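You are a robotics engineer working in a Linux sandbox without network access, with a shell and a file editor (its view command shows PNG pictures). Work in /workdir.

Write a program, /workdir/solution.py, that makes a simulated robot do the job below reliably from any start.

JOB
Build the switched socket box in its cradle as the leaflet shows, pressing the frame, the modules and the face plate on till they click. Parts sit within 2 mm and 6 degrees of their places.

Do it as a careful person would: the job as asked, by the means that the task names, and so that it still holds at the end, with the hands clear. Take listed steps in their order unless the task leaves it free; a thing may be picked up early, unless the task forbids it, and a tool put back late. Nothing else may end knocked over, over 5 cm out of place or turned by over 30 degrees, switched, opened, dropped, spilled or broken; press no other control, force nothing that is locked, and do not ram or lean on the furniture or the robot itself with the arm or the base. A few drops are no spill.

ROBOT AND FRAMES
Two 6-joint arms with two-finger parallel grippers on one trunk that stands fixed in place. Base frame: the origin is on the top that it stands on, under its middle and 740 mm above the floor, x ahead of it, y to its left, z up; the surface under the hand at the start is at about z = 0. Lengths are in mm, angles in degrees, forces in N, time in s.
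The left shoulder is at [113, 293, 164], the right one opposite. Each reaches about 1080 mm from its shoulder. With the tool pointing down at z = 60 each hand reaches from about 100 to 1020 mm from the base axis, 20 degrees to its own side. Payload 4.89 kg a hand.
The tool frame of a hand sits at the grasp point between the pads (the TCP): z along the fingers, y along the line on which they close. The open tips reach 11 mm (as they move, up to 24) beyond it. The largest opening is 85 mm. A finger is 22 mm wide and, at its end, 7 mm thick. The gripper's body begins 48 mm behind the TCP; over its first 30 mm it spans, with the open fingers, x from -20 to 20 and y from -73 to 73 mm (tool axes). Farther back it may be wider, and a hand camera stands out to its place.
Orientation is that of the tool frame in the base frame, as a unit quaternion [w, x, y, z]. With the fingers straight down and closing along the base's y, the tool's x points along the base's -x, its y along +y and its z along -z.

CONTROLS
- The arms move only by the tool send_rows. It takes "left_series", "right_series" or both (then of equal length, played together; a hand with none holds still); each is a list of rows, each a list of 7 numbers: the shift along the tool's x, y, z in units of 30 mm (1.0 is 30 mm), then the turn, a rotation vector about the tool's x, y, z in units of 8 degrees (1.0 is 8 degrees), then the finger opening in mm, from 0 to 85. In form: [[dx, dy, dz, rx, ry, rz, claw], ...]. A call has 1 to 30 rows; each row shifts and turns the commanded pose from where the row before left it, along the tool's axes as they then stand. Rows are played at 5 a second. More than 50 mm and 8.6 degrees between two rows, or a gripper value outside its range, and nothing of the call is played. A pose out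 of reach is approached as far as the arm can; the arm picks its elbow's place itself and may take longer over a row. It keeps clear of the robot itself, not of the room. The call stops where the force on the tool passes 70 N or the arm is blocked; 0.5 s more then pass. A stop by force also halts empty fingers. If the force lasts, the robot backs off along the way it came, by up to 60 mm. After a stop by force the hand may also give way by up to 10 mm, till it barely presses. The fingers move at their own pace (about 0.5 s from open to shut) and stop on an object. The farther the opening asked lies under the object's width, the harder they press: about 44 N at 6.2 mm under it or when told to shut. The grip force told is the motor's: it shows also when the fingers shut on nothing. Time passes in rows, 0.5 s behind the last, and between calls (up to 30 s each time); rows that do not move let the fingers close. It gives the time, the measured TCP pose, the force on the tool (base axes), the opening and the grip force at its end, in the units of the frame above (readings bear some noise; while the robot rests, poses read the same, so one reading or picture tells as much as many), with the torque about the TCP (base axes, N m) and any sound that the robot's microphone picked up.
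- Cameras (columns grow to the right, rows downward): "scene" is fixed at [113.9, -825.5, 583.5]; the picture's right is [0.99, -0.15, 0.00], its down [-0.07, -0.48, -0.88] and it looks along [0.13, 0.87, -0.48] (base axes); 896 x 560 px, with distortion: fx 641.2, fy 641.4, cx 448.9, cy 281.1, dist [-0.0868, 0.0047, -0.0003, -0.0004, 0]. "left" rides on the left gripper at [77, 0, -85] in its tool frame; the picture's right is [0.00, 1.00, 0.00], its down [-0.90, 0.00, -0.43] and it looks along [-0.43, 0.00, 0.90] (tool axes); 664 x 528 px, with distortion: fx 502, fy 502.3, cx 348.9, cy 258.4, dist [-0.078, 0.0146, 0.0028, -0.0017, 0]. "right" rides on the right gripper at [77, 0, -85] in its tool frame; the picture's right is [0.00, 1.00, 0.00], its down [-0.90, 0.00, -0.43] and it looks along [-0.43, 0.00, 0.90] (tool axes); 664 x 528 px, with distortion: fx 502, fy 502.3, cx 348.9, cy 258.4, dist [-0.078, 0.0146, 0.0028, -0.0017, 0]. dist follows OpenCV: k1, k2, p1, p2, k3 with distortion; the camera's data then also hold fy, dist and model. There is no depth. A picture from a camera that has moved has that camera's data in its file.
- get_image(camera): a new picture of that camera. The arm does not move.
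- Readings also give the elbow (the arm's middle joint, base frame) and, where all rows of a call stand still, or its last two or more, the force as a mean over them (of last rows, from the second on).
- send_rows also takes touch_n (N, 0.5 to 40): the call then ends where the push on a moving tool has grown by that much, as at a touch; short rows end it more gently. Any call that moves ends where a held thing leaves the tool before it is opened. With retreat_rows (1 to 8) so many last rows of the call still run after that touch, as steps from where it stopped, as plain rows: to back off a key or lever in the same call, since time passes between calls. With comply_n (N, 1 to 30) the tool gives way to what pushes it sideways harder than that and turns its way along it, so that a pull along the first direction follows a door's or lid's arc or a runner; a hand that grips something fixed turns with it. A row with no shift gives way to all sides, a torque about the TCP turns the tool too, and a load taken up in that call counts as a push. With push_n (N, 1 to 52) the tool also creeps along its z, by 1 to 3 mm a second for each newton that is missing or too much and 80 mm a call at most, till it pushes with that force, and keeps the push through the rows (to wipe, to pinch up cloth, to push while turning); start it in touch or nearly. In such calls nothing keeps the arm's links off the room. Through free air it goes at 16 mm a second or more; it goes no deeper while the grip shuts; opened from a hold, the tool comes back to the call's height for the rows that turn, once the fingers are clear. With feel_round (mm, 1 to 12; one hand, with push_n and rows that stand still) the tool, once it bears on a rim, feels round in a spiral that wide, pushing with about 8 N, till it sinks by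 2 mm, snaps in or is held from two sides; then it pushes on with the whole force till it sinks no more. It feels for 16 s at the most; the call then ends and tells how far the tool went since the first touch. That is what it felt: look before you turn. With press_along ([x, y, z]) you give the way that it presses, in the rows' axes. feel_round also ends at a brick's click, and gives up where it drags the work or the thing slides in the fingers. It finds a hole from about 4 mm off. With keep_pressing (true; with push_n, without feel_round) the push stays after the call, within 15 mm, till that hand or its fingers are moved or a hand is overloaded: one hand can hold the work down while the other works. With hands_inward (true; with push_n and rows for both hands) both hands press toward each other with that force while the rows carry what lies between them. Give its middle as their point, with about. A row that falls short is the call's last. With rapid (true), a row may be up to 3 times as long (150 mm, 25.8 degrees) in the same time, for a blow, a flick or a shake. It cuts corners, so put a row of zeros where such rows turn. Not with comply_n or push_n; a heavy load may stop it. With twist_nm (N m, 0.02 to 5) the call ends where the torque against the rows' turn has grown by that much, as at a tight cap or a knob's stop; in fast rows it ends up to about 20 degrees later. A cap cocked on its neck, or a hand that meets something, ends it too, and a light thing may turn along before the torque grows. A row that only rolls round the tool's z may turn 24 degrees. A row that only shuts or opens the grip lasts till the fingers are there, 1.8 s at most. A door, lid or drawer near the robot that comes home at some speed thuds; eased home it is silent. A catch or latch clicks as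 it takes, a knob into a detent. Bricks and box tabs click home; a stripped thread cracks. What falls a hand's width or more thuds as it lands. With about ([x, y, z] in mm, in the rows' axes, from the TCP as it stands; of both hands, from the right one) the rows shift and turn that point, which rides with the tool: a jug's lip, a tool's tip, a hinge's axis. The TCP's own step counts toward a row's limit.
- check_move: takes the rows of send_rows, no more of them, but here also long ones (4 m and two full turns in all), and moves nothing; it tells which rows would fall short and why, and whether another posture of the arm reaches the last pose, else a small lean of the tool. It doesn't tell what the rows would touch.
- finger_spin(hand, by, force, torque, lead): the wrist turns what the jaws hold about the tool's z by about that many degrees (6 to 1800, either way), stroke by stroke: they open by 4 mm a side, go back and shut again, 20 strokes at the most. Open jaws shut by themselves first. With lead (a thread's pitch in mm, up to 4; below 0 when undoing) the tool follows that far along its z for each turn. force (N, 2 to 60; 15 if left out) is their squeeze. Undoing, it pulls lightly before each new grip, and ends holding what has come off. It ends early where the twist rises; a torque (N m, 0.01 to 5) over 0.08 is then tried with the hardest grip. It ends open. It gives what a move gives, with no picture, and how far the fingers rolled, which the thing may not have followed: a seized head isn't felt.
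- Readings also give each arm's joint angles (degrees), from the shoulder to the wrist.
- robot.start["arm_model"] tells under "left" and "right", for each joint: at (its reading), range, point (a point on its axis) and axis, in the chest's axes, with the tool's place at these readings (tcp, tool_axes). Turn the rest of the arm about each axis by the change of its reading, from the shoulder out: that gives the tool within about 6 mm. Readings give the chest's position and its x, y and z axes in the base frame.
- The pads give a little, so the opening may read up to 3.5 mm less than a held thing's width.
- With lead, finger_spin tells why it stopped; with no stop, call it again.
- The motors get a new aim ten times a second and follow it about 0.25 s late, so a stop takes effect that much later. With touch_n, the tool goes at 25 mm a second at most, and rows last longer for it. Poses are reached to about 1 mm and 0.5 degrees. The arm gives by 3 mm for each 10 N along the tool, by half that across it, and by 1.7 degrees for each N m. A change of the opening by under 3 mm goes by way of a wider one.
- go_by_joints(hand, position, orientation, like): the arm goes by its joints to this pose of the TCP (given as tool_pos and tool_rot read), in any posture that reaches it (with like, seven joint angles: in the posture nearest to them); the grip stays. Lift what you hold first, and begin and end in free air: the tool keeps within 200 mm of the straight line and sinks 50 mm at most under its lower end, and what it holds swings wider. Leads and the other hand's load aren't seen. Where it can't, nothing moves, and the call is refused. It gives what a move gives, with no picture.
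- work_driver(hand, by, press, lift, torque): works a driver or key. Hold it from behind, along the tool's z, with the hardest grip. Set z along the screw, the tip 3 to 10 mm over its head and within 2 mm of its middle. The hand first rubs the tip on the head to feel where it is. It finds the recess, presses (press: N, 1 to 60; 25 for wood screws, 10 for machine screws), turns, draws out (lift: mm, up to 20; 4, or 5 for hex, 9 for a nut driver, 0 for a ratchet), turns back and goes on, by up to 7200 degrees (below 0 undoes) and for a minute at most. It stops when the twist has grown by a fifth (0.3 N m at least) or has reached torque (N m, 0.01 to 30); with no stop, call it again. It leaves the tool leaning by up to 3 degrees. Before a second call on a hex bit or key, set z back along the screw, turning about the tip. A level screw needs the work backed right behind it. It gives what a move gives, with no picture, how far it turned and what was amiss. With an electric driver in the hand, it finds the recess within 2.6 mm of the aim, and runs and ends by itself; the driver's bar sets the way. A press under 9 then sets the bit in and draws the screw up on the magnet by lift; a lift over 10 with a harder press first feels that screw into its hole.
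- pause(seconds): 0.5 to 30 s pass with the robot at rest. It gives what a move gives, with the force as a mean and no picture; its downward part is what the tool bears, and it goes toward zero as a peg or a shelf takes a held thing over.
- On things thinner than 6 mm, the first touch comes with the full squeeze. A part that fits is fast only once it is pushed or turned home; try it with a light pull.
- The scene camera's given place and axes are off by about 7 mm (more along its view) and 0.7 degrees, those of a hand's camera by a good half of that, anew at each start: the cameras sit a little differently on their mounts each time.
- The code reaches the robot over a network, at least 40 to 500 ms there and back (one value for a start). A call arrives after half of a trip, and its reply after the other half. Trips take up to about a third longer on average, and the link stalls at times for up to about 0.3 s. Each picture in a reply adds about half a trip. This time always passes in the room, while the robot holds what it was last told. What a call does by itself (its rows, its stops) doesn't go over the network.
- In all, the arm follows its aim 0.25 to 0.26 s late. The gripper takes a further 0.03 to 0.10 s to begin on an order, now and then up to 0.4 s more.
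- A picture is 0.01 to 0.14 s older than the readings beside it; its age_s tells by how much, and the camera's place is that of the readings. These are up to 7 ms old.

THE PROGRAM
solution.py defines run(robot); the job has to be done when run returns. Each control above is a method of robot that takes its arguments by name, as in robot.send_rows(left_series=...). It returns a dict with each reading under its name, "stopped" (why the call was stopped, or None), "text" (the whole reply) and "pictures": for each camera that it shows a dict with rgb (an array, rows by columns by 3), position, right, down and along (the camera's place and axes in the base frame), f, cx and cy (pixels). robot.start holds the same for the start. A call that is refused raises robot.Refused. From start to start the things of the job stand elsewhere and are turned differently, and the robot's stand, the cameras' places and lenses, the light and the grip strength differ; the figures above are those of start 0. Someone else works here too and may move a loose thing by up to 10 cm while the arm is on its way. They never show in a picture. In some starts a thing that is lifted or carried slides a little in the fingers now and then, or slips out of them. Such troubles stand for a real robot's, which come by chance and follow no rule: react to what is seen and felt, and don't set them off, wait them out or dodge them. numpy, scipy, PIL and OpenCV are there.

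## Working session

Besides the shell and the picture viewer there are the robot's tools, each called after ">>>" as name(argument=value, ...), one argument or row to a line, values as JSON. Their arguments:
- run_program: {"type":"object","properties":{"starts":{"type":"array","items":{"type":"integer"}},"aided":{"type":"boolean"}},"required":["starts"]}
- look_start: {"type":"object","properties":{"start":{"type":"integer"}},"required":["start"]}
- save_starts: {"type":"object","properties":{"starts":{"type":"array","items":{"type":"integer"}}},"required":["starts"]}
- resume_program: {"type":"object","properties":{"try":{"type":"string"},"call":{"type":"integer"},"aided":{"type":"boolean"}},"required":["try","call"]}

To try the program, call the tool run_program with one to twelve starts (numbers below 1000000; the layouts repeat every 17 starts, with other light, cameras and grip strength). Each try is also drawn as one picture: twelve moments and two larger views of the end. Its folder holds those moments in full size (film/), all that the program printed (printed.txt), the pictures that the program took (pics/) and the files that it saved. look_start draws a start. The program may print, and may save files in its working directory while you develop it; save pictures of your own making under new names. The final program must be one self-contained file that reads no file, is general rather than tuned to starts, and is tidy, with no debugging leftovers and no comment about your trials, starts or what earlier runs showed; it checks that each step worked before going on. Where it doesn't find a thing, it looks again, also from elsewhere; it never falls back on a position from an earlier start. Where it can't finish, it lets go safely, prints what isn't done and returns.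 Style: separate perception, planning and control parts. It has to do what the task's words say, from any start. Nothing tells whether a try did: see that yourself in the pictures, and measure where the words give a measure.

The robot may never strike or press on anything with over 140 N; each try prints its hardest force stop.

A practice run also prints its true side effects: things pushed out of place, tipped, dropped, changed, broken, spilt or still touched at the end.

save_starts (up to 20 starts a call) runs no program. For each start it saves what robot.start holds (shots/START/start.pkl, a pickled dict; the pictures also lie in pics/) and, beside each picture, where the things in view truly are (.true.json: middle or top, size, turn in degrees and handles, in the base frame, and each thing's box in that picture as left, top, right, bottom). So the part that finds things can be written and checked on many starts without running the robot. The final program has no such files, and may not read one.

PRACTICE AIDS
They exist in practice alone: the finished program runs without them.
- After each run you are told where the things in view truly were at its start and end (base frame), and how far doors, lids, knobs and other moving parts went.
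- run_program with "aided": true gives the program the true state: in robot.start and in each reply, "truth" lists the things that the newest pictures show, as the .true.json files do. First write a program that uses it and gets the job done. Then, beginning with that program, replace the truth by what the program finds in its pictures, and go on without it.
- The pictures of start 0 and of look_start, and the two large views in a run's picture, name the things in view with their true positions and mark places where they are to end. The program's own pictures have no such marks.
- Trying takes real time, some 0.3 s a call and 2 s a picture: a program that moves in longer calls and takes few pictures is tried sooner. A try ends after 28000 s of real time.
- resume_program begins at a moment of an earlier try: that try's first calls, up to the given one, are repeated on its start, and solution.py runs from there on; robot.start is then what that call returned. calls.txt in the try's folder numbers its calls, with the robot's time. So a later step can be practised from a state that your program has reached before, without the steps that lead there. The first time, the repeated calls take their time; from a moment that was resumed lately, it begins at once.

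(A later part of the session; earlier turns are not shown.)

```bash
cd /workdir/dev; cat src/25_bench.py src/35_grasp.py
```

```text
# ======================================================================================
# Perception: what is known about the bench
# ======================================================================================

AS_SEEN = np.array([2.0, 2.0, 0.7, 0.7, 0.7, 3.0])
AS_TAKEN = np.array([1.2, 1.2, 0.5, 0.4, 0.5, 0.7])
STILL_IN_FINGERS = np.array([0.15, 0.15, 0.1, 0.1, 0.2, 0.1])
SLID_IN_FINGERS = np.array([3.0, 0.7, 3.0, 0.7, 6.0, 0.7])
SLIDES = [(0.0, 0.0, 0.0), (0.0, 3.0, 0.0), (0.0, 6.0, 0.0), (3.0, 0.0, 0.0), (-3.0, 0.0, 0.0), (0.0, 1.5, 8.0), (0.0, 1.5, -8.0)]
SHELL_PLAY = np.array([1.5, 1.5, 0.2, 0.05, 0.05, 0.7])
BOARD_PUSHED = np.array([8.0, 8.0, 0.2, 0.05, 0.05, 3.0])
NEAR_SEAT = np.array([1.5, 1.5, 2.0, 3.0, 3.0, 3.0])
OVER_SEAT = np.array([2.0, 2.0, 3.5, 7.0, 7.0, 4.0])
CLEAR_EDGES = 0.45
SEATED, ENTERED, ASTRAY = range(3)
TRUNK = [((0.0, 0.0, 0.0), (0.0, 0.0, 45.0), 55.0),
         ((48.0, 0.0, 90.0), (-80.0, 0.0, 90.0), 36.0),
         ((0.0, 0.0, 50.0), (-200.0, 0.0, 1000.0), 30.0)]


@dataclass
class Hold:
    """A part in the fingers: its pose in the tool frame and its width between the pads."""
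    kind: Kind
    pose: np.ndarray
    width: float
    seen: bool = False


def same_place(first, second):
    """Whether two sightings exclude each other. A small part that is clearly seen may lie within a big one."""
    small, big = sorted(part.kind.shape.half.max() for part in (first, second))
    if big > 2.5 * small and min(first.edges, second.edges) > CLEAR_EDGES:
        return False
    return any(np.all(np.abs(apply(inverse(one.pose), other.middle) - one.kind.shape.middle) < one.kind.shape.half + 5.0)
               for one, other in ((first, second), (second, first)))


class Bench:
    """Where the fixed things stand, how far the steps are, where the loose parts lie, where some were lost and where none is."""

    def __init__(self, feet):
        self.shell = self.board_turn = self.leaflet = None
        self.located = False
        self.begun, self.done, self.fallen = set(), set(), set()
        self.loose, self.hints, self.dismissed = [], [], []
        columns = TRUNK + [((*foot[:2], 0.0), (*foot[:2], 200.0), 85.0) for foot in feet]
        self.robot = Shape([(np.vstack([disc(x, y, radius, (max(z - radius / 2, 0.0), z + radius / 2)) for x, y, z in ends]), UNKNOWN)
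                            for *ends, radius in columns])

    @property
    def board(self):
        return None if self.board_turn is None else on_board(self.shell) @ self.board_turn

    @property
    def box(self):
        return box_shape(tuple(sorted(self.done)))

    def kinds_left(self):
        return list(dict.fromkeys(kind for step, (kind, _) in enumerate(LEAFLET_STEPS) if step not in self.done))

    def seat(self, step):
        return self.shell @ LEAFLET_STEPS[step][1]

    def surroundings(self):
        things = [(BOARD, self.board), (self.robot, np.eye(4)), (LEAFLET, self.leaflet)]
        return [(shape, placed) for shape, placed in things if placed is not None]

    def scene(self):
        """Everything but the loose parts, as shapes with their poses."""
        return self.surroundings() + ([] if self.shell is None else [(self.box, self.shell)])

    def full_scene(self, but=None, edges=CLEAR_EDGES):
        """The scene together with those loose parts that were seen clearly enough."""
        return self.scene() + [(part.kind.shape, part.pose) for part in self.loose if part is not but and part.edges > edges]

    def on_table(self, spot):
        before_leaflet = self.leaflet is None or apply(inverse(self.leaflet), spot)[0] < 170.0
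        return spot[0] > -70.0 and abs(spot[1]) < 650.0 and before_leaflet

    def forget(self, part):
        self.loose = [other for other in self.loose if not same_place(other, part)]

    def note(self, part):
        """Enters a loose part, in the place of whatever was thought to lie there."""
        part.failures = max(other.failures for other in self.loose + [part] if same_place(other, part))
        self.forget(part)
        self.loose.append(part)

    def on_box(self, part):
        return bool(np.all(np.abs(apply(inverse(self.shell), part.middle)[:2]) < SHELL.shape.half[:2] + 8.0))

    def miss(self, kind, spot):
        """Notes that a part has gone missing about a spot, and whether its kind may thus lie in or on the box."""
        self.hints.append(spot)
        if np.linalg.norm((spot - self.shell[:3, 3])[:2]) < 130.0:
            self.fallen.update(MODULES if kind in MODULES else [kind])

    def likeliest(self, kind):
        """The most promising part to take up for a kind, which may be a module that lies in the way or is hard to tell."""
        def promise(part):
            return part.clarity + 0.2 * (part.tilt < 45.0) + (part.kind is kind) + 3.0 * self.on_box(part) - part.failures

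        def alike(part):
            return kind in MODULES and part.kind in MODULES and (part.tilt > 45.0 or self.on_box(part))

        return max((part for part in self.loose if part.share > 0.4 and (part.kind is kind or alike(part))), key=promise, default=None)

    def plausible(self, part):
        """Whether a sighting is worth keeping: not unclear where a close look has shown no part, nor on the box without a cause."""
        dismissed = part.edges < CLEAR_EDGES and any(np.linalg.norm(part.middle - spot) < 35.0 for spot in self.dismissed)
        return part.middle[2] < 80.0 and part.edges > 0.08 and not dismissed and (part.kind in self.fallen or not self.on_box(part))

    def take_in(self, view):
        """Brings the list of loose parts up to date with a view."""
        evidence = Evidence(view, self.scene())
        for part in self.loose:
            if view.inside(view.project(part.middle)):
                colours, share = agreement(evidence, part.kind.shape, part.pose)
                if share > 0.5 and colours < -0.1:
                    self.forget(part)
        for part in find_parts(view, self.scene(), self.kinds_left(), self.on_table):
            rivals = [other for other in self.loose if same_place(other, part) and other.kind in self.kinds_left()]
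            if self.plausible(part) and all(part.clarity > other.clarity for other in rivals):
                self.note(part)

    def examine(self, views, part):
        """Replaces a sighting by what close views show at its place."""
        for view in views:
            self.take_in(view)
        self.forget(part)
        seen = scrutinise([Evidence(view, self.full_scene()) for view in views], part.middle, self.kinds_left())
        if seen is not None and seen.borne_out:
            self.note(replace(seen, inspected=True, failures=part.failures))
            return
        self.dismissed.append(part.middle)
        if part.edges > CLEAR_EDGES:
            self.miss(part.kind, part.middle)

    def track_part(self, view, part):
        """Corrects a loose part's pose by a view, unless it is hidden; tells whether it may still lie there."""
        evidence = Evidence(view, self.full_scene(part))
        if agreement(evidence, part.kind.shape, part.pose)[1] < 0.4:
            return True
        seen = measure([evidence], part.kind, part.pose, AS_SEEN)
        if seen.borne_out:
            part.pose = seen.pose
        return seen.borne_out

    def track_shell(self, view, others=()):
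        """Follows the shell within its play in the cradle, or a small push of the board; tells whether it was seen."""
        scene = [*self.surroundings(), *others]
        placed, edges = fit_edges([view], self.box, self.shell, scene, on_board(self.shell), SHELL_PLAY)
        if edges < CLEAR_EDGES:
            rough = fit_colours([Evidence(view, scene)], self.box, on_board(self.shell), BOARD_PUSHED)
            pushed = fit_edges([view], self.box, rough, scene, on_board(rough), SHELL_PLAY)
            placed, edges = max((placed, edges), pushed, key=lambda fit: fit[1])
        if edges > 0.33:
            self.shell = placed
        return edges > 0.33

    def track_hold(self, view, hold):
        """Follows how a part sits in the fingers: as it was taken or last seen, unless it has clearly slid."""
        shape, scene, expected = hold.kind.shape, self.scene(), view.tool @ hold.pose
        sigmas, reaches = (STILL_IN_FINGERS, (2.0, 1.5)) if hold.seen else (AS_TAKEN, (6.0, 4.0, 2.5, 1.5))
        placed, edges = fit_edges([view], shape, expected, scene, expected, sigmas, reaches, view.tool)
        pads = view.tool @ shift(z=tip_depth(hold.width) - 4.0)
        starts = [pads @ shift(x, 0.0, z) @ turn("y", pitch) @ inverse(pads) @ expected for x, z, pitch in SLIDES]
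        slid, quality = max((fit_edges([view], shape, start, scene, expected, SLID_IN_FINGERS, (7.0, 3.0, 1.5), view.tool)
                             for start in starts), key=lambda fit: fit[1])
        if quality > edges + 0.12:
            placed, edges = slid, quality
        if edges > 0.3:
            hold.pose, hold.seen = inverse(view.tool) @ placed, True

    def state_of(self, views, step):
        """Whether the views show a step's part in its seat, on its way into it, or not there; and the best sighting of it."""
        kind, seat = LEAFLET_STEPS[step][0], self.seat(step)
        scene = self.surroundings() + [(box_shape(tuple(sorted(self.done - {step}))), self.shell)]
        evidences = [Evidence(view, scene) for view in views]
        seen = measure(evidences, kind, seat, NEAR_SEAT)
        for share in (0.25, 0.6, 0.9):
            higher = measure(evidences, kind, shift(z=share * kind.lead_in) @ seat, OVER_SEAT)
            seen = higher if higher.merit > seen.merit + 0.05 else seen
        offset = untwist(inverse(seat @ shift(*kind.shape.middle)) @ seen.pose @ shift(*kind.shape.middle))
        sideways, tilt = np.hypot(*offset[:2]), np.hypot(*offset[3:5])
        if not seen.borne_out or sideways > 3.0 or tilt > 15.0 or abs(offset[5]) > 7.0:
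            return ASTRAY, seen
        return SEATED if np.linalg.norm(offset[:3]) < 1.9 and offset[2] < 1.2 and tilt < 4.5 else ENTERED, seen


# ======================================================================================
# Planning: grasps and places
# ======================================================================================

APPROACH = 26.0
WAY_IN = 45.0
RELEASE_GAP = 8.0
ROOMY = [(14.0, 0.0), (7.0, 0.0)]       # how much wider than a part the fingers open, and how far off its middle they come in
TIGHT = [(7.0, 2.0), (7.0, -2.0), (4.5, 0.0), (4.5, 1.0), (4.5, -1.0)]
SLIDING_STEP = np.array([2.5, 2.5, 7.5])


@dataclass
class Grasp:
    """A way to take hold of a part."""
    pose: np.ndarray            # the tool's pose in the part's frame
    width: float                # the part's width between the pads
    gape: float = 0.0           # the opening on the way to it
    aside: float = 0.0          # how far off the part's middle the open fingers stand
    flip: float = 0.0           # the turn about its own z with which the part is to go into its seat
    rest: np.ndarray = None     # or the way in which it is to be laid down


def load_spheres(hold):
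    shape = hold.kind.shape
    points = apply(hold.pose, np.vstack([shape.sample(60)[0], box(*zip(shape.low, shape.high))]))
    return np.c_[points, np.full(len(points), 1.0)]


def can_work(space, tool, openings, room):
    """Whether the hand can come to a pose along its z and has this much room there at each of these openings."""
    for back in (0.0, 12.0, APPROACH, WAY_IN):
        stage = tool @ shift(z=-back)
        if space.arm_room(stage, max(openings)) < (6.5 if back >= APPROACH else 3.0):
            return False
        if min(space.finger_room(stage, opening) for opening in openings) < room:
            return False
    return True


def with_gape(space, placed, grasp, gapes=ROOMY):
    """The grasp with the first of some openings that has room round a part at a pose, or None."""
    for extra, aside in gapes:
        if can_work(space, placed @ grasp.pose @ shift(y=aside), (grasp.width, grasp.width + extra), 0.7):
            return replace(grasp, gape=grasp.width + extra, aside=aside)
    return None


def joint_way(space, start, end):
    angles = [space.kinematics.joints(tool) for tool in (start, end)]
    return np.inf if angles[1] is None else 0.0 if angles[0] is None else float(np.abs(angles[1] - angles[0]).sum())


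def fitting_grasps(space, part, step, seat, near):
    """Grasps by which a part can be picked up and put into a step's seat, the best first."""
    kind, space = part.kind, space.without(part)
    width, top = 2 * kind.grip_zone[:, 1].max(), kind.grip_zone[:, 2].max()
    outward = np.sign(LEAFLET_STEPS[step][1][0, 3])
    slides = [2.5 * outward] if kind in MODULES else [0.0, 0.3 * kind.shape.half[0], -0.3 * kind.shape.half[0]]
    for slide, tilt in itertools.product(slides, (0.0, 10.0, -10.0)):
        options = []
        for hand_flip, flip in itertools.product((0.0, 180.0), repeat=2):
            rise = top - kind.grip_depth + 11.0 * np.sin(np.radians(abs(tilt)))
            in_seat = shift(slide, 0.0, rise) @ turn("y", tilt) @ turn("z", hand_flip) @ TOOL_DOWN @ shift(z=-tip_depth(width))
            grasp = Grasp(turn("z", flip) @ in_seat, width, flip=flip)
            pick, place = part.pose @ grasp.pose, seat @ in_seat
            cost = joint_way(space, near, pick) + joint_way(space, pick, place) + 200.0 * (outward * in_seat[0, 0] > 0.0)
            options.append((cost, place, grasp))
        for _, place, grasp in sorted(options, key=lambda option: option[0]):
            if can_work(space, place, (width, width + RELEASE_GAP), 0.0) and (grasp := with_gape(space, part.pose, grasp)):
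                yield grasp


def pressing_poses(space, step, seat, near):
    """The tool's poses with the finger tips on a step's part in its seat."""
    kind = LEAFLET_STEPS[step][0]
    top = shift(z=kind.shape.high[2])
    tools = [seat @ top @ turn("z", flip) @ TOOL_DOWN @ shift(z=-tip_depth(kind.press_opening)) for flip in (0.0, 180.0)]
    tools = [tool for tool in tools if space.arm_room(tool, kind.press_opening) > 3.0]
    return sorted(tools, key=lambda tool: joint_way(space, near, tool))


def rolls(kind, placed):
    """The axes across which a part can be held, each with a way to lay it down as it lies or nearer to upright, the best first.

    A long part that lies face down is turned past the vertical and stood on its end, from where it tips over face up.
    """
    tipped = [kind.propped("y", tilt) for tilt in (65.0, -65.0) if kind.long and placed[2, 2] < -0.9]
    options = []
    for axis, rest in itertools.product((1, 0, 2), kind.ways_to_lie + tipped):
        level = abs(placed[2, axis]) < 0.6 and abs(rest[2, axis]) < 0.15
        farthest = 125.0 if rest[2, 2] > placed[2, 2] + 0.5 else 60.0
        if level and angle_between(rest[2, :3], placed[2, :3]) < farthest:
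            options.append((axis, rest))
    return sorted(options, key=lambda option: -round(option[1][2, 2]))


def pinches(shape, axes):
    """Places for the finger tips in a frame whose y is the closing line, with the width held and the area touched at each."""
    points, areas, materials = shape.skin
    points, areas = apply(inverse(axes), points), areas @ axes[:3, 1]
    nearest = points[np.abs(points[:, 0]) < 15.0, 2].min()
    tips = np.array([(x, 0.0, nearest + depth) for x in range(-12, 13, 3) for depth in range(3, 23)])
    reaches, touched = [], []
    for sign in (1.0, -1.0):
        face = sign * areas > 0.1
        inside = np.minimum(11.0 - np.abs(points[face, 0] - tips[:, :1]), tips[:, 2:] - points[face, 2])
        heights = np.where(inside > -2.0, sign * points[face, 1], -100.0)
        reaches.append(heights.max(axis=1))
        worth = np.where(materials[face] == RED, -1000.0, sign * areas[face])
        touched.append(((inside > 0.0) & (heights > reaches[-1][:, None] - 0.4)) @ worth)
    tips[:, 1] = (reaches[0] - reaches[1]) / 2
    return tips, reaches[0] + reaches[1], np.minimum(*touched)


def reach_through(shape, axes, tips):
    """For each place of the finger tips on an end rail, whether the inner finger gets there through the part's window."""
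    points = apply(inverse(axes), shape.skin[0])
    points = points[np.abs(np.abs(points[:, 1]) - 18.0) < 8.0]
    return np.minimum(11.0 - np.abs(points[:, 0] - tips[:, :1]), tips[:, 2:] - points[:, 2]).max(axis=1) < -3.0


def grasps_across(kind, placed, axis, rest):
    """Grasps across one of a part's axes that keep the hand off the surface as it lies now and as it is to lie, firmest first."""
    direction, options = np.eye(3)[axis], []
    lying = [shift(z=-apply(placed, kind.shape.corners)[:, 2].min()) @ placed, rest]
    downs = [unit(-way[2, :3] * (1.0 - direction)) for way in lying]
    handles = kind.end_rails if kind.long and axis == 0 else [kind.shape]
    for tilt, handle in itertools.product(np.arange(-56.0, 57.0, 7.0), handles):
        along = twist(np.r_[0.0, 0.0, 0.0, tilt * direction])[:3, :3] @ unit(downs[0] + downs[1])
        if max(angle_between(along, down) for down in downs) > 67.0:
            continue
        axes = pose(np.array([np.cross(direction, along), direction, along]).T, handle.middle)
        tips, widths, areas = pinches(handle, axes)
        corners = np.array([apply(way @ axes, tips + (x, 0.0, 0.0))[:, 2] for way in lying for x in (-11.0, 11.0)])
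        usable = (areas > 10.0) & (corners.min(axis=0) > 1.3)
        if handle is not kind.shape:
            usable &= reach_through(kind.shape, axes, tips)
        for slide in np.unique(tips[:, 0]):
            for i, flip in itertools.product(np.flatnonzero(usable & (tips[:, 0] == slide))[::-4], (0.0, 180.0)):
                tool = axes @ shift(*tips[i]) @ turn("z", flip) @ shift(z=-tip_depth(widths[i]))
                if min(lowest(way @ tool, HAND_SPHERES) for way in lying) > 6.0:
                    merit = 50.0 * np.log(min(areas[i], 200.0)) - abs(tilt) - abs(slide)
                    options.append((merit, Grasp(tool, round(widths[i], 1), rest=rest)))
    return [grasp for _, grasp in sorted(options, key=lambda option: -option[0])]


def free_spots(bench, kind, near):
    """Level places with room for a part and the fingers; first those close to the box, on the side of a point."""
    cell, scene = 5.0, bench.full_scene(edges=0.0)
    ground = np.dstack(np.meshgrid(np.arange(-10.0, 520.0, cell), np.arange(-480.0, 481.0, cell)))
    levels = level_under(scene, ground.reshape(-1, 2)).reshape(ground.shape[:2]).astype(np.float32)
    reach = cv2.getStructuringElement(cv2.MORPH_ELLIPSE, (2 * int((np.hypot(*kind.shape.half[:2]) + 25.0) / cell) + 1,) * 2)
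    highest = cv2.dilate(levels, reach, borderValue=100.0)
    free = (highest - cv2.erode(levels, reach) < 1.0) & (highest < BOARD_THICKNESS + 2.0) & (np.linalg.norm(ground, axis=2) > 160.0)
    spots = np.dstack([ground, levels])[::6, ::6][free[::6, ::6]]
    return spots[np.argsort(np.linalg.norm(spots - (near + 2.0 * bench.shell[:3, 3]) / 3.0, axis=1))]


def resting_places(space, spots, hold, rest, tool):
    """Poses at free spots in which a part held like this can be laid down and be taken up again, the nearest first."""
    next_grasps = [grasp for roll in rolls(hold.kind, rest)[:1] for grasp in grasps_across(hold.kind, rest, *roll)[:16]]
    for spot in spots[:25]:
        places = [shift(*spot) @ turn("z", yaw) @ rest for yaw in range(0, 360, 20)]
        for place in sorted(places, key=lambda place: joint_way(space, tool, place @ inverse(hold.pose))):
            if can_work(space, shift(z=2.0) @ place @ inverse(hold.pose), (hold.width, hold.width + 2 * RELEASE_GAP), 0.5):
                if any(with_gape(space, place, grasp) for grasp in next_grasps):
                    yield place


def rolling_grasps(space, bench, part):
    """Grasps by which a part can be moved to a free spot and, if it does not stand, be rolled nearer to upright."""
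    space, spots = space.without(part), free_spots(bench, part.kind, part.middle)
    for gapes, (axis, rest) in itertools.product((ROOMY, TIGHT), rolls(part.kind, part.pose)):
        free = (with_gape(space, part.pose, grasp, gapes) for grasp in grasps_across(part.kind, part.pose, axis, rest))
        for grasp in itertools.islice(filter(None, free), 12):
            hold = Hold(part.kind, inverse(grasp.pose), grasp.width)
            if next(resting_places(space, spots, hold, rest, part.pose @ grasp.pose), None) is not None:
                yield grasp


def finger_rests(space, part):
    """Tool poses with the shut finger tips on top of a part: for each turn of the hand the one nearest to its middle."""
    points = apply(part.pose, part.kind.shape.sample(500)[0])
    top = points[points[:, 2] > points[:, 2].max() - 1.5]
    offsets, yaws = sorted(itertools.product(range(-12, 13, 2), repeat=2), key=np.linalg.norm), list(range(0, 360, 30))
    for offset in offsets:
        for yaw in list(yaws):
            tips = shift(*top.mean(axis=0)[:2] + offset, top[:, 2].max()) @ turn("z", yaw) @ TOOL_DOWN
            tool = tips @ shift(z=-tip_depth(0.0))
            if np.all(np.abs(apply(inverse(tips), top)[:, :2]) < (10.0, 6.0), axis=1).mean() > 0.15 and can_work(space, tool, (0.0,), 1.0):
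                yaws.remove(yaw)
                yield tool


def foot_spheres(part):
    """Small spheres along the rim of a part's underside."""
    points, areas, _ = part.kind.shape.skin
    points, normals = apply(part.pose, points), unit(areas) @ part.pose[:3, :3].T
    rim = (points[:, 2] < points[:, 2].min() + 3.0) & (np.abs(normals[:, 2]) < 0.7)
    return np.c_[(points - 1.2 * normals)[rim, :2], np.tile((points[:, 2].min() + 2.0, 1.2), (rim.sum(), 1))]


def sliding_moves(space, part, tool):
    """The moves, each from the start, by which the finger tips best slide a part to where there is room to take hold of it."""
    grasps = [grasp for roll in rolls(part.kind, part.pose) for grasp in grasps_across(part.kind, part.pose, *roll)]
    grasps = [grasp for grasp in grasps if angle_between((part.pose @ grasp.pose)[:3, 2], -UP) < 8.0]
    grasps, foot, pivot = grasps[::2 * (len(grasps) // 20) + 1], foot_spheres(part), part.middle
    steps = [(step, np.linalg.norm(step * SLIDING_STEP * (1.0, 1.0, 0.25))) for step in itertools.product((-1, 0, 1), repeat=3)]
    queue, ways, best = [(0.0, (0, 0, 0), None)], {None: []}, (200.0, [])
    while grasps and queue and queue[0][0] < best[0] and len(ways) < 8000:
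        cost, node, before = heapq.heappop(queue)
        if node in ways:
            continue
        x, y, yaw = node * SLIDING_STEP
        move = shift(*pivot) @ shift(x, y) @ turn("z", yaw) @ shift(*-pivot)
        ways[node] = ways[before] + [move]
        if space.finger_room(move @ tool, 0.0) < 1.0 or space.kinematics.joints(move @ tool) is None:
            continue
        rubbing = max(-space.room(carried(move, foot)), 0.0)
        room = max(space.finger_room(move @ part.pose @ grasp.pose, grasp.width + 4.5) for grasp in grasps)
        total = cost + 8.0 * max(4.0 - room, 0.0) + 20.0 * rubbing
        if room > 1.0 and before is not None and total < best[0]:
            best = (total, ways[node])
        for step, length in steps:
            heapq.heappush(queue, (cost + length * (1.0 + 5.0 * rubbing), tuple(a + b for a, b in zip(node, step)), node))
    return best[1]


def sliding_paths(space, part):
    """Paths of the tool that slide a part out of close quarters."""
    space = space.without(part)
    for tool in itertools.islice(finger_rests(space, part), 4):
        path = [move @ tool for move in sliding_moves(space, part, tool)]
        if path and all(space.arm_room(stage, 0.0) > 3.0 for stage in path):
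            yield path
```

```bash
cd /workdir/dev; cat src/22_colour.py
```

```text
# ======================================================================================
# Perception: colours, and finding things by them
# ======================================================================================

# Per material, its looks in light, shade and glare: log brightness, log red/green, log blue/green, and their spreads.
TINTS = np.array([
    (MAT, 4.57, -0.21, -0.14, 0.16, 0.035, 0.025), (MAT, 4.10, -0.21, -0.16, 0.40, 0.045, 0.035),
    (MAT, 4.75, -0.13, -0.15, 0.14, 0.040, 0.025), (WOOD, 4.72, 0.17, -0.28, 0.18, 0.030, 0.035),
    (WOOD, 4.25, 0.19, -0.31, 0.40, 0.035, 0.045), (WOOD, 4.55, 0.00, -0.22, 0.25, 0.100, 0.035),
    (BROWN, 4.15, 0.28, -0.37, 0.45, 0.050, 0.060), (BROWN, 4.85, 0.24, -0.26, 0.20, 0.050, 0.050),
    (WHITE, 5.32, 0.03, -0.04, 0.17, 0.025, 0.025), (WHITE, 4.85, 0.04, -0.06, 0.30, 0.045, 0.040),
    (GREY, 4.80, 0.00, 0.00, 0.13, 0.022, 0.022), (GREY, 4.35, 0.02, -0.02, 0.30, 0.040, 0.040),
    (DARK, 3.85, 0.04, -0.03, 0.22, 0.040, 0.035), (DARK, 3.30, 0.04, -0.07, 0.42, 0.075, 0.065),
    (DARK, 4.35, 0.04, -0.04, 0.35, 0.050, 0.050),
    (RED, 4.25, 1.03, -0.17, 0.30, 0.120, 0.060), (RED, 4.90, 0.60, -0.14, 0.30, 0.170, 0.060),
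    (GREEN, 4.40, -0.58, -0.40, 0.22, 0.120, 0.045), (GREEN, 3.70, -0.63, -0.43, 0.35, 0.140, 0.060),
    (BRASS, 4.80, 0.21, -0.62, 0.30, 0.090, 0.130), (BRASS, 4.30, 0.25, -0.90, 0.30, 0.130, 0.150)], np.float32)
SHADE_BRIGHTNESS = (3.85, 4.15, 4.5, 4.7)     # white in the deep shade inside the shell


def tint_likelihood(tints, row):
    distance = np.square((tints - row[1:4]) / row[4:]) @ np.ones(3, np.float32)
    return np.square(1.0 / np.square(1.0 + distance / 6.0)) / row[4:].prod()


def material_fits(view):
    """For each material and pixel, how well the colour fits, from 0 to 1. The mat and the board give the white balance."""
    logs = np.log(view.rgb + 6.0)
    tints = np.dstack([logs.mean(axis=2), logs[..., 0] - logs[..., 1], logs[..., 2] - logs[..., 1]])
    samples, references = tints[::8, ::8].reshape(-1, 3), TINTS[(0, 3), 1:4]
    cast_of_light = np.zeros(3, np.float32)
    for spread in (0.09, 0.07, 0.05, 0.04, 0.04):
        offsets = samples[:, None] - references - cast_of_light
        weights = np.exp(-0.5 * np.square(offsets / (0.4, spread, spread)).sum(axis=2))
        cast_of_light += (offsets * weights[..., None]).sum(axis=(0, 1)) / (weights.sum() + 20.0)
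    tints -= cast_of_light
    likelihoods = np.zeros((SHADE + 1, *tints.shape[:2]), np.float32)
    likelihoods[UNKNOWN] = 2.0
    for row in TINTS:
        likelihoods[int(row[0])] += tint_likelihood(tints, row)
    fits = np.sqrt(likelihoods / likelihoods.max(axis=0))
    fits[SHADE] = fits[[GREY, DARK]].max(axis=0) * np.interp(tints[..., 0], SHADE_BRIGHTNESS, (0.0, 1.0, 1.0, 0.0))
    return fits


def outline(view, points):
    """The pixel polygon of a convex solid, or None if it lies behind the camera."""
    local = apply(inverse(view.pose), points)
    if np.ptp(local, axis=0).max() > 70.0:
        shares = np.linspace(0.0, 1.0, 9)[:, None, None, None]
        local = (shares * local[:, None] + (1.0 - shares) * local).reshape(-1, 3)
    local = local[local[:, 2] > 10.0]
    return cv2.convexHull(view.pixels(local).round().astype(np.int32)) if len(local) > 2 else None


def paint(layers, view, shape, placed):
    """Marks for each material the pixels at which a shape may show it. What is white lies in shade under the frame."""
    margin = 1.5 * view.focal[0] / max(np.linalg.norm(apply(placed, shape.middle) - view.origin), 130.0)
    for points, material in shape.solids:
        if material == GREY:
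            frame = np.vstack([points for points, material in shape.solids if material == GREY])
            top = outline(view, apply(placed, frame[frame[:, 2] > frame[:, 2].max() - 0.5]))
            if top is not None:
                cv2.fillConvexPoly(layers[WHITE], top, 0)
        polygon = outline(view, apply(placed, points)) if material > BROWN else None
        for layer in () if polygon is None else (WHITE, SHADE) if material == WHITE else (material,):
            cv2.fillConvexPoly(layers[layer], polygon, 1)
            cv2.polylines(layers[layer], [polygon], True, 1, 1 if material == UNKNOWN else int(2 * margin) + 1)


class Evidence:
    """What each pixel of a view says for each material (up to 1) or for what is known to be there (down to -1)."""

    def __init__(self, view, scene):
        self.view, self.scene = view, list(scene)
        if view.fits is None:
            view.fits = material_fits(view)
        expected = np.zeros(view.fits.shape, np.uint8)
        expected[:BROWN + 1] = 1
        for shape, placed in self.scene + [view.fingers]:
            paint(expected, view, shape, placed)
        self.hidden = expected[UNKNOWN] > 0
        expected[UNKNOWN] = 1
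        self.odds = (view.fits - (view.fits * expected).max(axis=0)) * ~self.hidden
        self.odds[:, (0, -1)] = self.odds[:, :, (0, -1)] = 0.0
        self.unexplained = self.odds[WHITE:UNKNOWN].max(axis=0) > 0.35
        self.striking = self.odds[DARK:UNKNOWN].max(axis=0) > 0.35
        self.on_white = expected[SHADE] > 0

    def index(self, materials, pixels):
        """Where the odds of materials at pixels lie in the flattened array."""
        width, height = self.view.size
        columns = np.minimum(np.maximum(pixels[..., 0] + 0.5, 0.0), width - 1.0).astype(np.int32)
        rows = np.minimum(np.maximum(pixels[..., 1] + 0.5, 0.0), height - 1.0).astype(np.int32)
        return (materials * height + rows) * width + columns

    def at(self, materials, pixels):
        return self.odds.take(self.index(materials, pixels))


def poses_around(pivot, vectors):
    """The pivot's pose after each of many shifts and turns along its own axes."""
    moves = np.tile(np.eye(4), (len(vectors), 1, 1))
    moves[:, :3, :3], moves[:, :3, 3] = Rotation.from_rotvec(vectors[:, 3:], degrees=True).as_matrix(), vectors[:, :3]
    return pivot @ moves


def fit_colours(evidences, shape, placed, sigmas, frame=None, rounds=7):
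    """The pose, within about these sigmas along the given frame's axes, at which a shape covers its colours best."""
    random = np.random.default_rng(0)
    pivot = pose(None if frame is None else frame[:3, :3], apply(placed, shape.middle))
    points, areas, materials = shape.sample(600)
    points, areas = apply(placed, points), areas @ placed[:3, :3].T
    shown = []
    for evidence in evidences:
        sights = points - evidence.view.origin
        ranges, facing = np.linalg.norm(sights, axis=1), -(unit(sights) * unit(areas)).sum(axis=1)
        distances = cast([(shape, placed), *evidence.scene], evidence.view.origin, unit(sights))[0]
        shown.append(np.where(facing > 0.0, distances > ranges - 4.0, facing > -0.3))
    points, areas = apply(inverse(pivot), points), areas @ pivot[:3, :3]
    mean, spread = np.zeros(6), np.array(sigmas, float)
    for _ in range(rounds):
        vectors = mean + spread * random.standard_normal((100, 6))
        merits = np.zeros(len(vectors))
        for evidence, keep in zip(evidences, shown):
            to_camera = inverse(evidence.view.pose) @ poses_around(pivot, vectors)
            turned = to_camera[:, :3, :3].transpose(0, 2, 1)
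            local = points[keep] @ turned + to_camera[:, None, :3, 3]
            weights = np.maximum(-((areas[keep] @ turned) * local).sum(axis=2), 0.0) / np.maximum(local[..., 2], 50.0) ** 3
            merits += (weights * evidence.at(materials[keep], evidence.view.pixels(local))).sum(axis=1)
        merits -= 0.004 * np.abs(merits).max() * np.square(vectors / np.maximum(sigmas, 1e-6)).sum(axis=1)
        best = vectors[np.argsort(-merits)[:12]]
        mean, spread = best.mean(axis=0), 0.35 * spread + 0.75 * best.std(axis=0)
    return pivot @ twist(mean) @ inverse(pivot) @ placed


def agreement(evidence, shape, placed):
    """How well a posed shape explains the colours (up to 1; small brass marks count extra), and the share of it in view."""
    view = evidence.view
    corners = view.project(apply(placed, shape.corners))
    scale = view.focal[0] / np.linalg.norm(apply(placed, shape.middle) - view.origin)
    low, high = corners.min(axis=0) - 4.0 * scale, corners.max(axis=0) + 4.0 * scale
    stride = max(np.sqrt(np.prod(high - low) / 3000.0), 1.0)
    grid = np.dstack(np.meshgrid(np.arange(low[0], high[0], stride), np.arange(low[1], high[1], stride)))
    pixels = grid.reshape(-1, 2)
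    rays = view.rays(pixels)
    distances, materials = cast([(shape, placed)], view.origin, rays)[:2]
    columns, rows = np.clip(pixels + 0.5, 0, view.size - 1).astype(int).T
    covered, open_to_view = np.isfinite(distances), view.inside(pixels, 0.0) & ~evidence.hidden[rows, columns]
    shown = covered & open_to_view & (cast(evidence.scene, view.origin, rays)[0] > distances - 3.0)
    kernel = np.ones((2 * int(3.0 * scale / stride + 0.5) + 1,) * 2, np.uint8)
    around = cv2.dilate(covered.reshape(grid.shape[:2]).astype(np.uint8), kernel).ravel().astype(bool) & ~covered
    spill = (around & open_to_view & np.where(evidence.on_white, evidence.striking, evidence.unexplained)[rows, columns]).sum()
    odds = evidence.odds[:, rows[shown], columns[shown]]
    due = odds[materials[shown], np.arange(shown.sum())]
    support = due - 0.5 * (odds[np.unique(shape.materials)].max(axis=0) - due)
    weights = np.where((BRASS in shape.materials) & ((materials[shown] == BRASS) | (odds[BRASS] > 0.35)), 3.0, 1.0)
    return float((support @ weights - 0.5 * spill) / max(weights.sum(), 10)), float(shown.sum() / max(covered.sum(), 1))


def level_under(scene, points, ceiling=300.0):
    """The height of the table, or of what is known to stand on it and ends below a ceiling, under points."""
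    heights = np.zeros(len(points))
    for shape, placed in scene:
        above = apply(inverse(placed), np.c_[points[:, :2], np.full(len(points), ceiling)])
        heights = np.maximum(heights, ceiling - shape.cast(above, np.tile(-placed[2, :3], (len(points), 1)))[0])
    return heights


def support_level(scene, points, height):
    """The level on which a part rests whose middle is at about this height over these points."""
    return np.percentile(level_under(scene, points, max(height + 2.0, LOW_FIXTURES)), 80, method="lower")


def set_down(scene, shape, placed, origin):
    """The pose moved along the line of sight from an origin till the shape rests on the scene."""
    middle = apply(placed, shape.middle)
    footprint = middle + 0.75 * (apply(placed, shape.sample(100)[0]) - middle)
    rise = support_level(scene, footprint, middle[2]) - apply(placed, shape.corners)[:, 2].min()
    return shift(*(rise * (origin - middle) / (origin - middle)[2])) @ placed


def spot_before(view, scene, pixel):
    """The point on a pixel's line of sight that lies a little before the known scene."""
    ray = view.rays([pixel])
    behind = min(cast(scene, view.origin, ray)[0][0], np.linalg.norm(view.on_level([pixel], 0.0) - view.origin))
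    return view.origin + (behind - 10.0) * ray[0]


@dataclass(eq=False)
class Sighting:
    """A part as the pictures show it."""
    kind: Kind
    pose: np.ndarray
    colours: float
    edges: float
    share: float
    distance: float
    inspected: bool = False
    failures: int = 0

    @property
    def merit(self):
        """How well the pictures bear it out, with a little in favour of a part that stands upright."""
        return self.colours + self.edges + self.kind.upright_bonus * self.pose[2, 2]

    @property
    def borne_out(self):
        """Whether the edges fit, and do so the better the less the colours tell."""
        return self.edges > 0.4 and self.colours + self.edges > 0.5

    @property
    def clarity(self):
        return self.merit * min(self.share / 0.9, 1.0) + 0.3 * (self.distance < 280.0) + 0.3 * self.inspected

    @property
    def middle(self):
        return apply(self.pose, self.kind.shape.middle)

    @property
    def tilt(self):
        return angle_between(self.pose[:3, 2], UP)


def blobs(evidence):
    """Patches of unexplained pixels that are big enough for a part, the biggest first: pixels and area in square mm."""
    view, found = evidence.view, []
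    size = max(int(round(1.2 * view.focal[0] / view.origin[2])), 3)
    for mask in (evidence.unexplained, evidence.striking & evidence.on_white):
        mask = cv2.morphologyEx(mask.astype(np.uint8), cv2.MORPH_CLOSE, np.ones((2, 2), np.uint8))
        mask = cv2.morphologyEx(mask, cv2.MORPH_OPEN, np.ones((size, size), np.uint8))
        _, labels, stats, centres = cv2.connectedComponentsWithStats(cv2.dilate(mask, np.ones((size + 1, size + 1), np.uint8)))
        ranges = np.linalg.norm(view.on_level(centres, 15.0) - view.origin, axis=1)
        for label in np.flatnonzero(stats[:, 4] * (ranges / view.focal[0]) ** 2 > 70.0):
            pixels = np.argwhere((labels == label) & (mask > 0))[:, ::-1]
            if label and len(pixels):
                found.append((pixels, len(pixels) * (ranges[label] / view.focal[0]) ** 2))
    return sorted(found, key=lambda blob: -blob[1])


def levels_behind(evidence, pixels):
    """The heights on which a blob may lie: the one behind its middle, and the high ledges that it hides."""
    view, scene = evidence.view, evidence.scene
    spot = spot_before(view, scene, (pixels.min(axis=0) + pixels.max(axis=0)) / 2)
    levels = [support_level(scene, spot + box(4.0, 4.0, 0.0), spot[2])]
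    rays = view.rays(pixels[::len(pixels) // 300 + 1])
    distances, materials, faces = cast(scene, view.origin, rays)[:3]
    ledges = (faces[:, 2] > 0.9) & (materials != UNKNOWN) & np.isfinite(distances)
    for height in np.sort(view.origin[2] + distances[ledges] * rays[ledges, 2])[:-4]:
        if height > max(levels[-1], LOW_FIXTURES) + 8.0:
            levels.append(height)
    return levels


def guesses(evidence, pixels, area, shape, rests, level):
    """For each way of lying on a level, the rough pose at which a shape covers most of a blob, with the area covered."""
    view = evidence.view
    low, high = pixels.min(axis=0), pixels.max(axis=0)
    centre = (low + high) / 2
    sight = view.origin - view.on_level([centre], level + 10.0)[0]
    stride = int(max(3.5 * view.focal[0] / np.linalg.norm(sight), np.sqrt(np.prod(high - low + 1.0) / 200.0)))
    seeds = np.dstack(np.meshgrid(*[np.arange(-span, span + 1) for span in (high - low) // (2 * stride)])).reshape(-1, 2) * stride
    points, areas, materials = shape.sample(260)
    for rest in rests:
        height = level + apply(rest, shape.middle)[2]
        spot = view.on_level([centre], height)[0]
        yaws = np.arange(0.0, 180.0 if abs(rest[2, 2]) > 0.99 else 360.0, 7.5 if shape.half[0] > 30.0 else 15.0)
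        poses = poses_around(shift(*spot[:2], level), np.c_[np.zeros((len(yaws), 5)), yaws]) @ rest
        weights = np.maximum(unit(sight) @ poses[:, :3, :3] @ areas.T, 0.0)
        if weights.sum(axis=1).min() > 3.5 * area:
            continue
        indices = evidence.index(materials, view.project(points @ poses[:, :3, :3].transpose(0, 2, 1) + poses[:, None, :3, 3]))
        merits = np.array([evidence.odds.take(index[weight > 0.0] + (seeds @ (1, view.size[0]))[:, None], mode="clip")
                           @ weight[weight > 0.0] for index, weight in zip(indices, weights)])
        best, seed = np.unravel_index(merits.argmax(), merits.shape)
        if merits.max() > 0.15 * weights[best].sum():
            yield merits.max(), shift(*(view.on_level([centre + seeds[seed]], height)[0] - spot)) @ poses[best]


LYING_STILL = np.array([3.0, 3.0, 0.8, 0.4, 0.4, 10.0])
LYING_ASKEW = np.array([4.0, 4.0, 4.0, 12.0, 12.0, 10.0])
LYING_ANYHOW = np.array([7.0, 7.0, 9.0, 28.0, 28.0, 20.0])


def measure(evidences, kind, placed, sigmas, frame=None):
    """A part's pose in some views, first by its colours and then by its edges, with how well both agree."""
    views, scene = [evidence.view for evidence in evidences], evidences[0].scene
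    rough = fit_colours(evidences, kind.shape, placed, sigmas, frame)
    reach = np.linalg.norm(apply(rough, kind.shape.middle) - views[-1].origin)
    reaches = (5.0, 3.0, 2.0, 1.5) if reach < 280.0 else (3.0, 1.5)
    fitted, edges = fit_edges(views, kind.shape, rough, scene, placed, sigmas, reaches, frame)
    colours, shares = np.array([agreement(evidence, kind.shape, fitted) for evidence in evidences]).T
    return Sighting(kind, fitted, float(colours @ shares / max(shares.sum(), 0.4)), edges, float(shares.max()), reach)


def identify(evidence, pixels, area, kinds):
    """The parts that a blob may be, the likeliest first."""
    sightings = []
    for level in levels_behind(evidence, pixels):
        candidates = [(merit, kind, placed) for kind in kinds for merit, placed in guesses(evidence, pixels, area, kind.shape, kind.rests, level)]
        candidates.sort(key=lambda candidate: -candidate[0])
        for kind, placed in [(kind, placed) for merit, kind, placed in candidates[:5] if merit > 0.65 * candidates[0][0]]:
            if level > LOW_FIXTURES + 8.0:
                sightings.append(measure([evidence], kind, placed, LYING_ASKEW))
            else:
                sightings.append(measure([evidence], kind, set_down(evidence.scene, kind.shape, placed, evidence.view.origin), LYING_STILL))
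    return sorted(sightings, key=lambda sighting: -sighting.merit)


def find_parts(view, scene, kinds, on_table):
    """All loose parts that a view shows in front of a known scene."""
    found, tried = [], []
    for _ in range(3):
        evidence = Evidence(view, scene + [(sighting.kind.shape, sighting.pose) for sighting in found])
        evidence.scene, known = list(scene), len(found)
        for pixels, area in blobs(evidence):
            spot = view.on_level([pixels.mean(axis=0)], 15.0)[0]
            if area < 15000.0 and on_table(spot) and not any(np.linalg.norm(spot - other) < 5.0 for other in tried):
                tried.append(spot)
                found += [sighting for sighting in identify(evidence, pixels, area, kinds)[:1] if sighting.merit > 0.55]
        if len(found) == known:
            break
    return found


def leanings(sighting):
    """The poses in which a long part that seems to lie flat may in truth lean on one of its long edges."""
    level = shift(*sighting.middle[:2], BOARD_THICKNESS / 2) @ turn("z", heading(sighting.pose[:3, 0]))
    return [level @ sighting.kind.propped("x", tilt) for tilt in (50.0, -50.0, 130.0, -130.0) if sighting.kind.long]


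def scrutinise(evidences, spot, kinds):
    """The part that close views show near a spot, however it lies, or None."""
    starts = []
    for evidence in evidences:
        centre = evidence.view.project(spot)
        near = [(np.linalg.norm(pixels[::7] - centre, axis=1).min(), pixels, area) for pixels, area in blobs(evidence)]
        nearest = min([70.0] + [distance for distance, _, _ in near])
        found = [start for distance, pixels, area in near if distance < nearest + 10.0 for start in identify(evidence, pixels, area, kinds)]
        starts += sorted((start for start in found if np.linalg.norm(start.middle - spot) < 60.0), key=lambda start: -start.merit)[:3]
    best = None
    as_found = [(start.kind, start.pose) for start in starts]
    leaning = [(start.kind, placed) for start in starts[:1] for placed in leanings(start)]
    for tries, sigmas, handicap, good in ((as_found, LYING_STILL, 0.0, 0.0), (as_found, LYING_ASKEW, 0.09, np.inf),
                                          (as_found, LYING_ANYHOW, 0.12, 1.15), (leaning, LYING_ANYHOW, 0.12, 1.35)):
        if best is None or best[0] < good:
            for kind, placed in tries:
                sighting = measure(evidences, kind, placed, sigmas)
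                if best is None or sighting.merit - handicap > best[0]:
                    best = (sighting.merit - handicap, sighting)
    return best and (right_way_round(evidences, best[1]) if best[1].kind is ENTRY else best[1])


def right_way_round(evidences, sighting):
    """Tells head from foot by the edges, for a part whose colours do not show it."""
    views, shape = [evidence.view for evidence in evidences], sighting.kind.shape
    starts = sighting.pose, sighting.pose @ shift(*shape.middle) @ turn("y", 180.0) @ shift(*-shape.middle)
    fits = [fit_edges(views, shape, start, evidences[0].scene, start, LYING_STILL, (2.0, 1.5)) for start in starts]
    placed, edges = max(fits, key=lambda fit: fit[1])
    return replace(sighting, pose=placed, edges=edges)


def find_box(view, shape):
    """The pose of the shell, with what is in it, in a view, or None. It may be turned the wrong way round."""
    evidence, kind, sightings = Evidence(view, []), Kind("box", shape), []
    for pixels, area in blobs(evidence):
        if 4000.0 < area < 25000.0:
            for _, placed in guesses(evidence, pixels, area, shape, [np.eye(4)], BOARD_THICKNESS):
                sightings += [measure([evidence], kind, placed @ turn("z", flip), np.array([4.0, 4.0, 5.0, 0.4, 0.4, 5.0]))
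                              for flip in (0.0, 180.0)]
    best = max(sightings, key=lambda sighting: sighting.clarity, default=None)
    return best.pose if best is not None and best.clarity > 1.3 else None


def survey_box(views, shape, candidates, scene, mount):
    """The camera's pose in the tool frame and the box's pose, from views all round it and its rough poses; None if they disagree."""
    sigmas = np.array([7.0, 7.0, 5.0, 0.5, 0.5, 1.5])
    evidences = [Evidence(view, scene) for view in views]
    fits = max(([fit_edges([evidence.view], shape, fit_colours([evidence], shape, rough, sigmas), scene, rough, sigmas,
                           (10.0, 6.0, 4.0, 2.5, 1.5)) for evidence in evidences] for rough in candidates),
               key=lambda found: sum(edges for _, edges in found))
    clear = [(view, placed) for view, (placed, edges) in zip(views, fits) if edges > 0.4]
    if len(clear) < 3:
        return None
    mount, placed, edges = calibrate([view for view, _ in clear], shape, [placed for _, placed in clear], scene, mount)
    return (mount, placed) if edges > 0.4 else None


def board_turn(views, shell):
    """The board's pose in the shell's frame: the same or turned half round, whichever covers more wood."""
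    def wood(turned):
        points = apply(shell @ turned, [(x, y, 0.0) for x in range(-270, 280, 20) for y in range(-50, 150, 10)])
        seen = [(view, pixels[view.inside(pixels)].astype(int)) for view in views for pixels in [view.project(points)]]
        return sum(view.fits[WOOD, pixels[:, 1], pixels[:, 0]].sum() for view, pixels in seen)

    return max((np.eye(4), turn("z", 180.0)), key=wood)


def find_leaflet(view):
    """The pose of the leaflet's foot, a long straight border with the mat before it and paper behind, or None."""
    cell, fits = 3.0, material_fits(view)
    ground = np.dstack(np.meshgrid(np.arange(250.0, 750.0, cell), np.arange(-550.0, 550.0, cell), 0.0))
    pixels = view.project(ground).astype(np.float32)
    paper = cv2.remap(fits[[WHITE, GREY]].max(axis=0) - fits[MAT], pixels[..., 0], pixels[..., 1], cv2.INTER_LINEAR)
    offsets = np.dstack(np.meshgrid(np.arange(-40, 41) * cell, np.arange(-85, 86) * cell, 0.0))
    best = (0.45, None)
    for yaw in np.arange(-24.0, 25.0, 1.5):
        x, y, _ = np.moveaxis(apply(turn("z", -yaw), offsets), -1, 0)
        sheet = (x > 0.0) & (x < 12.0) & (np.abs(y) < 210.0)
        mat = (np.abs(x) < 12.0) & (np.abs(y) < 245.0) & ~sheet
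        merits = cv2.filter2D(paper, -1, (sheet * 1.0 - mat) / (sheet.sum() + mat.sum()), borderType=cv2.BORDER_CONSTANT)
        if merits.max() > best[0]:
            best = (merits.max(), shift(*ground[np.unravel_index(merits.argmax(), merits.shape)]) @ turn("z", yaw))
    return best[1]
```

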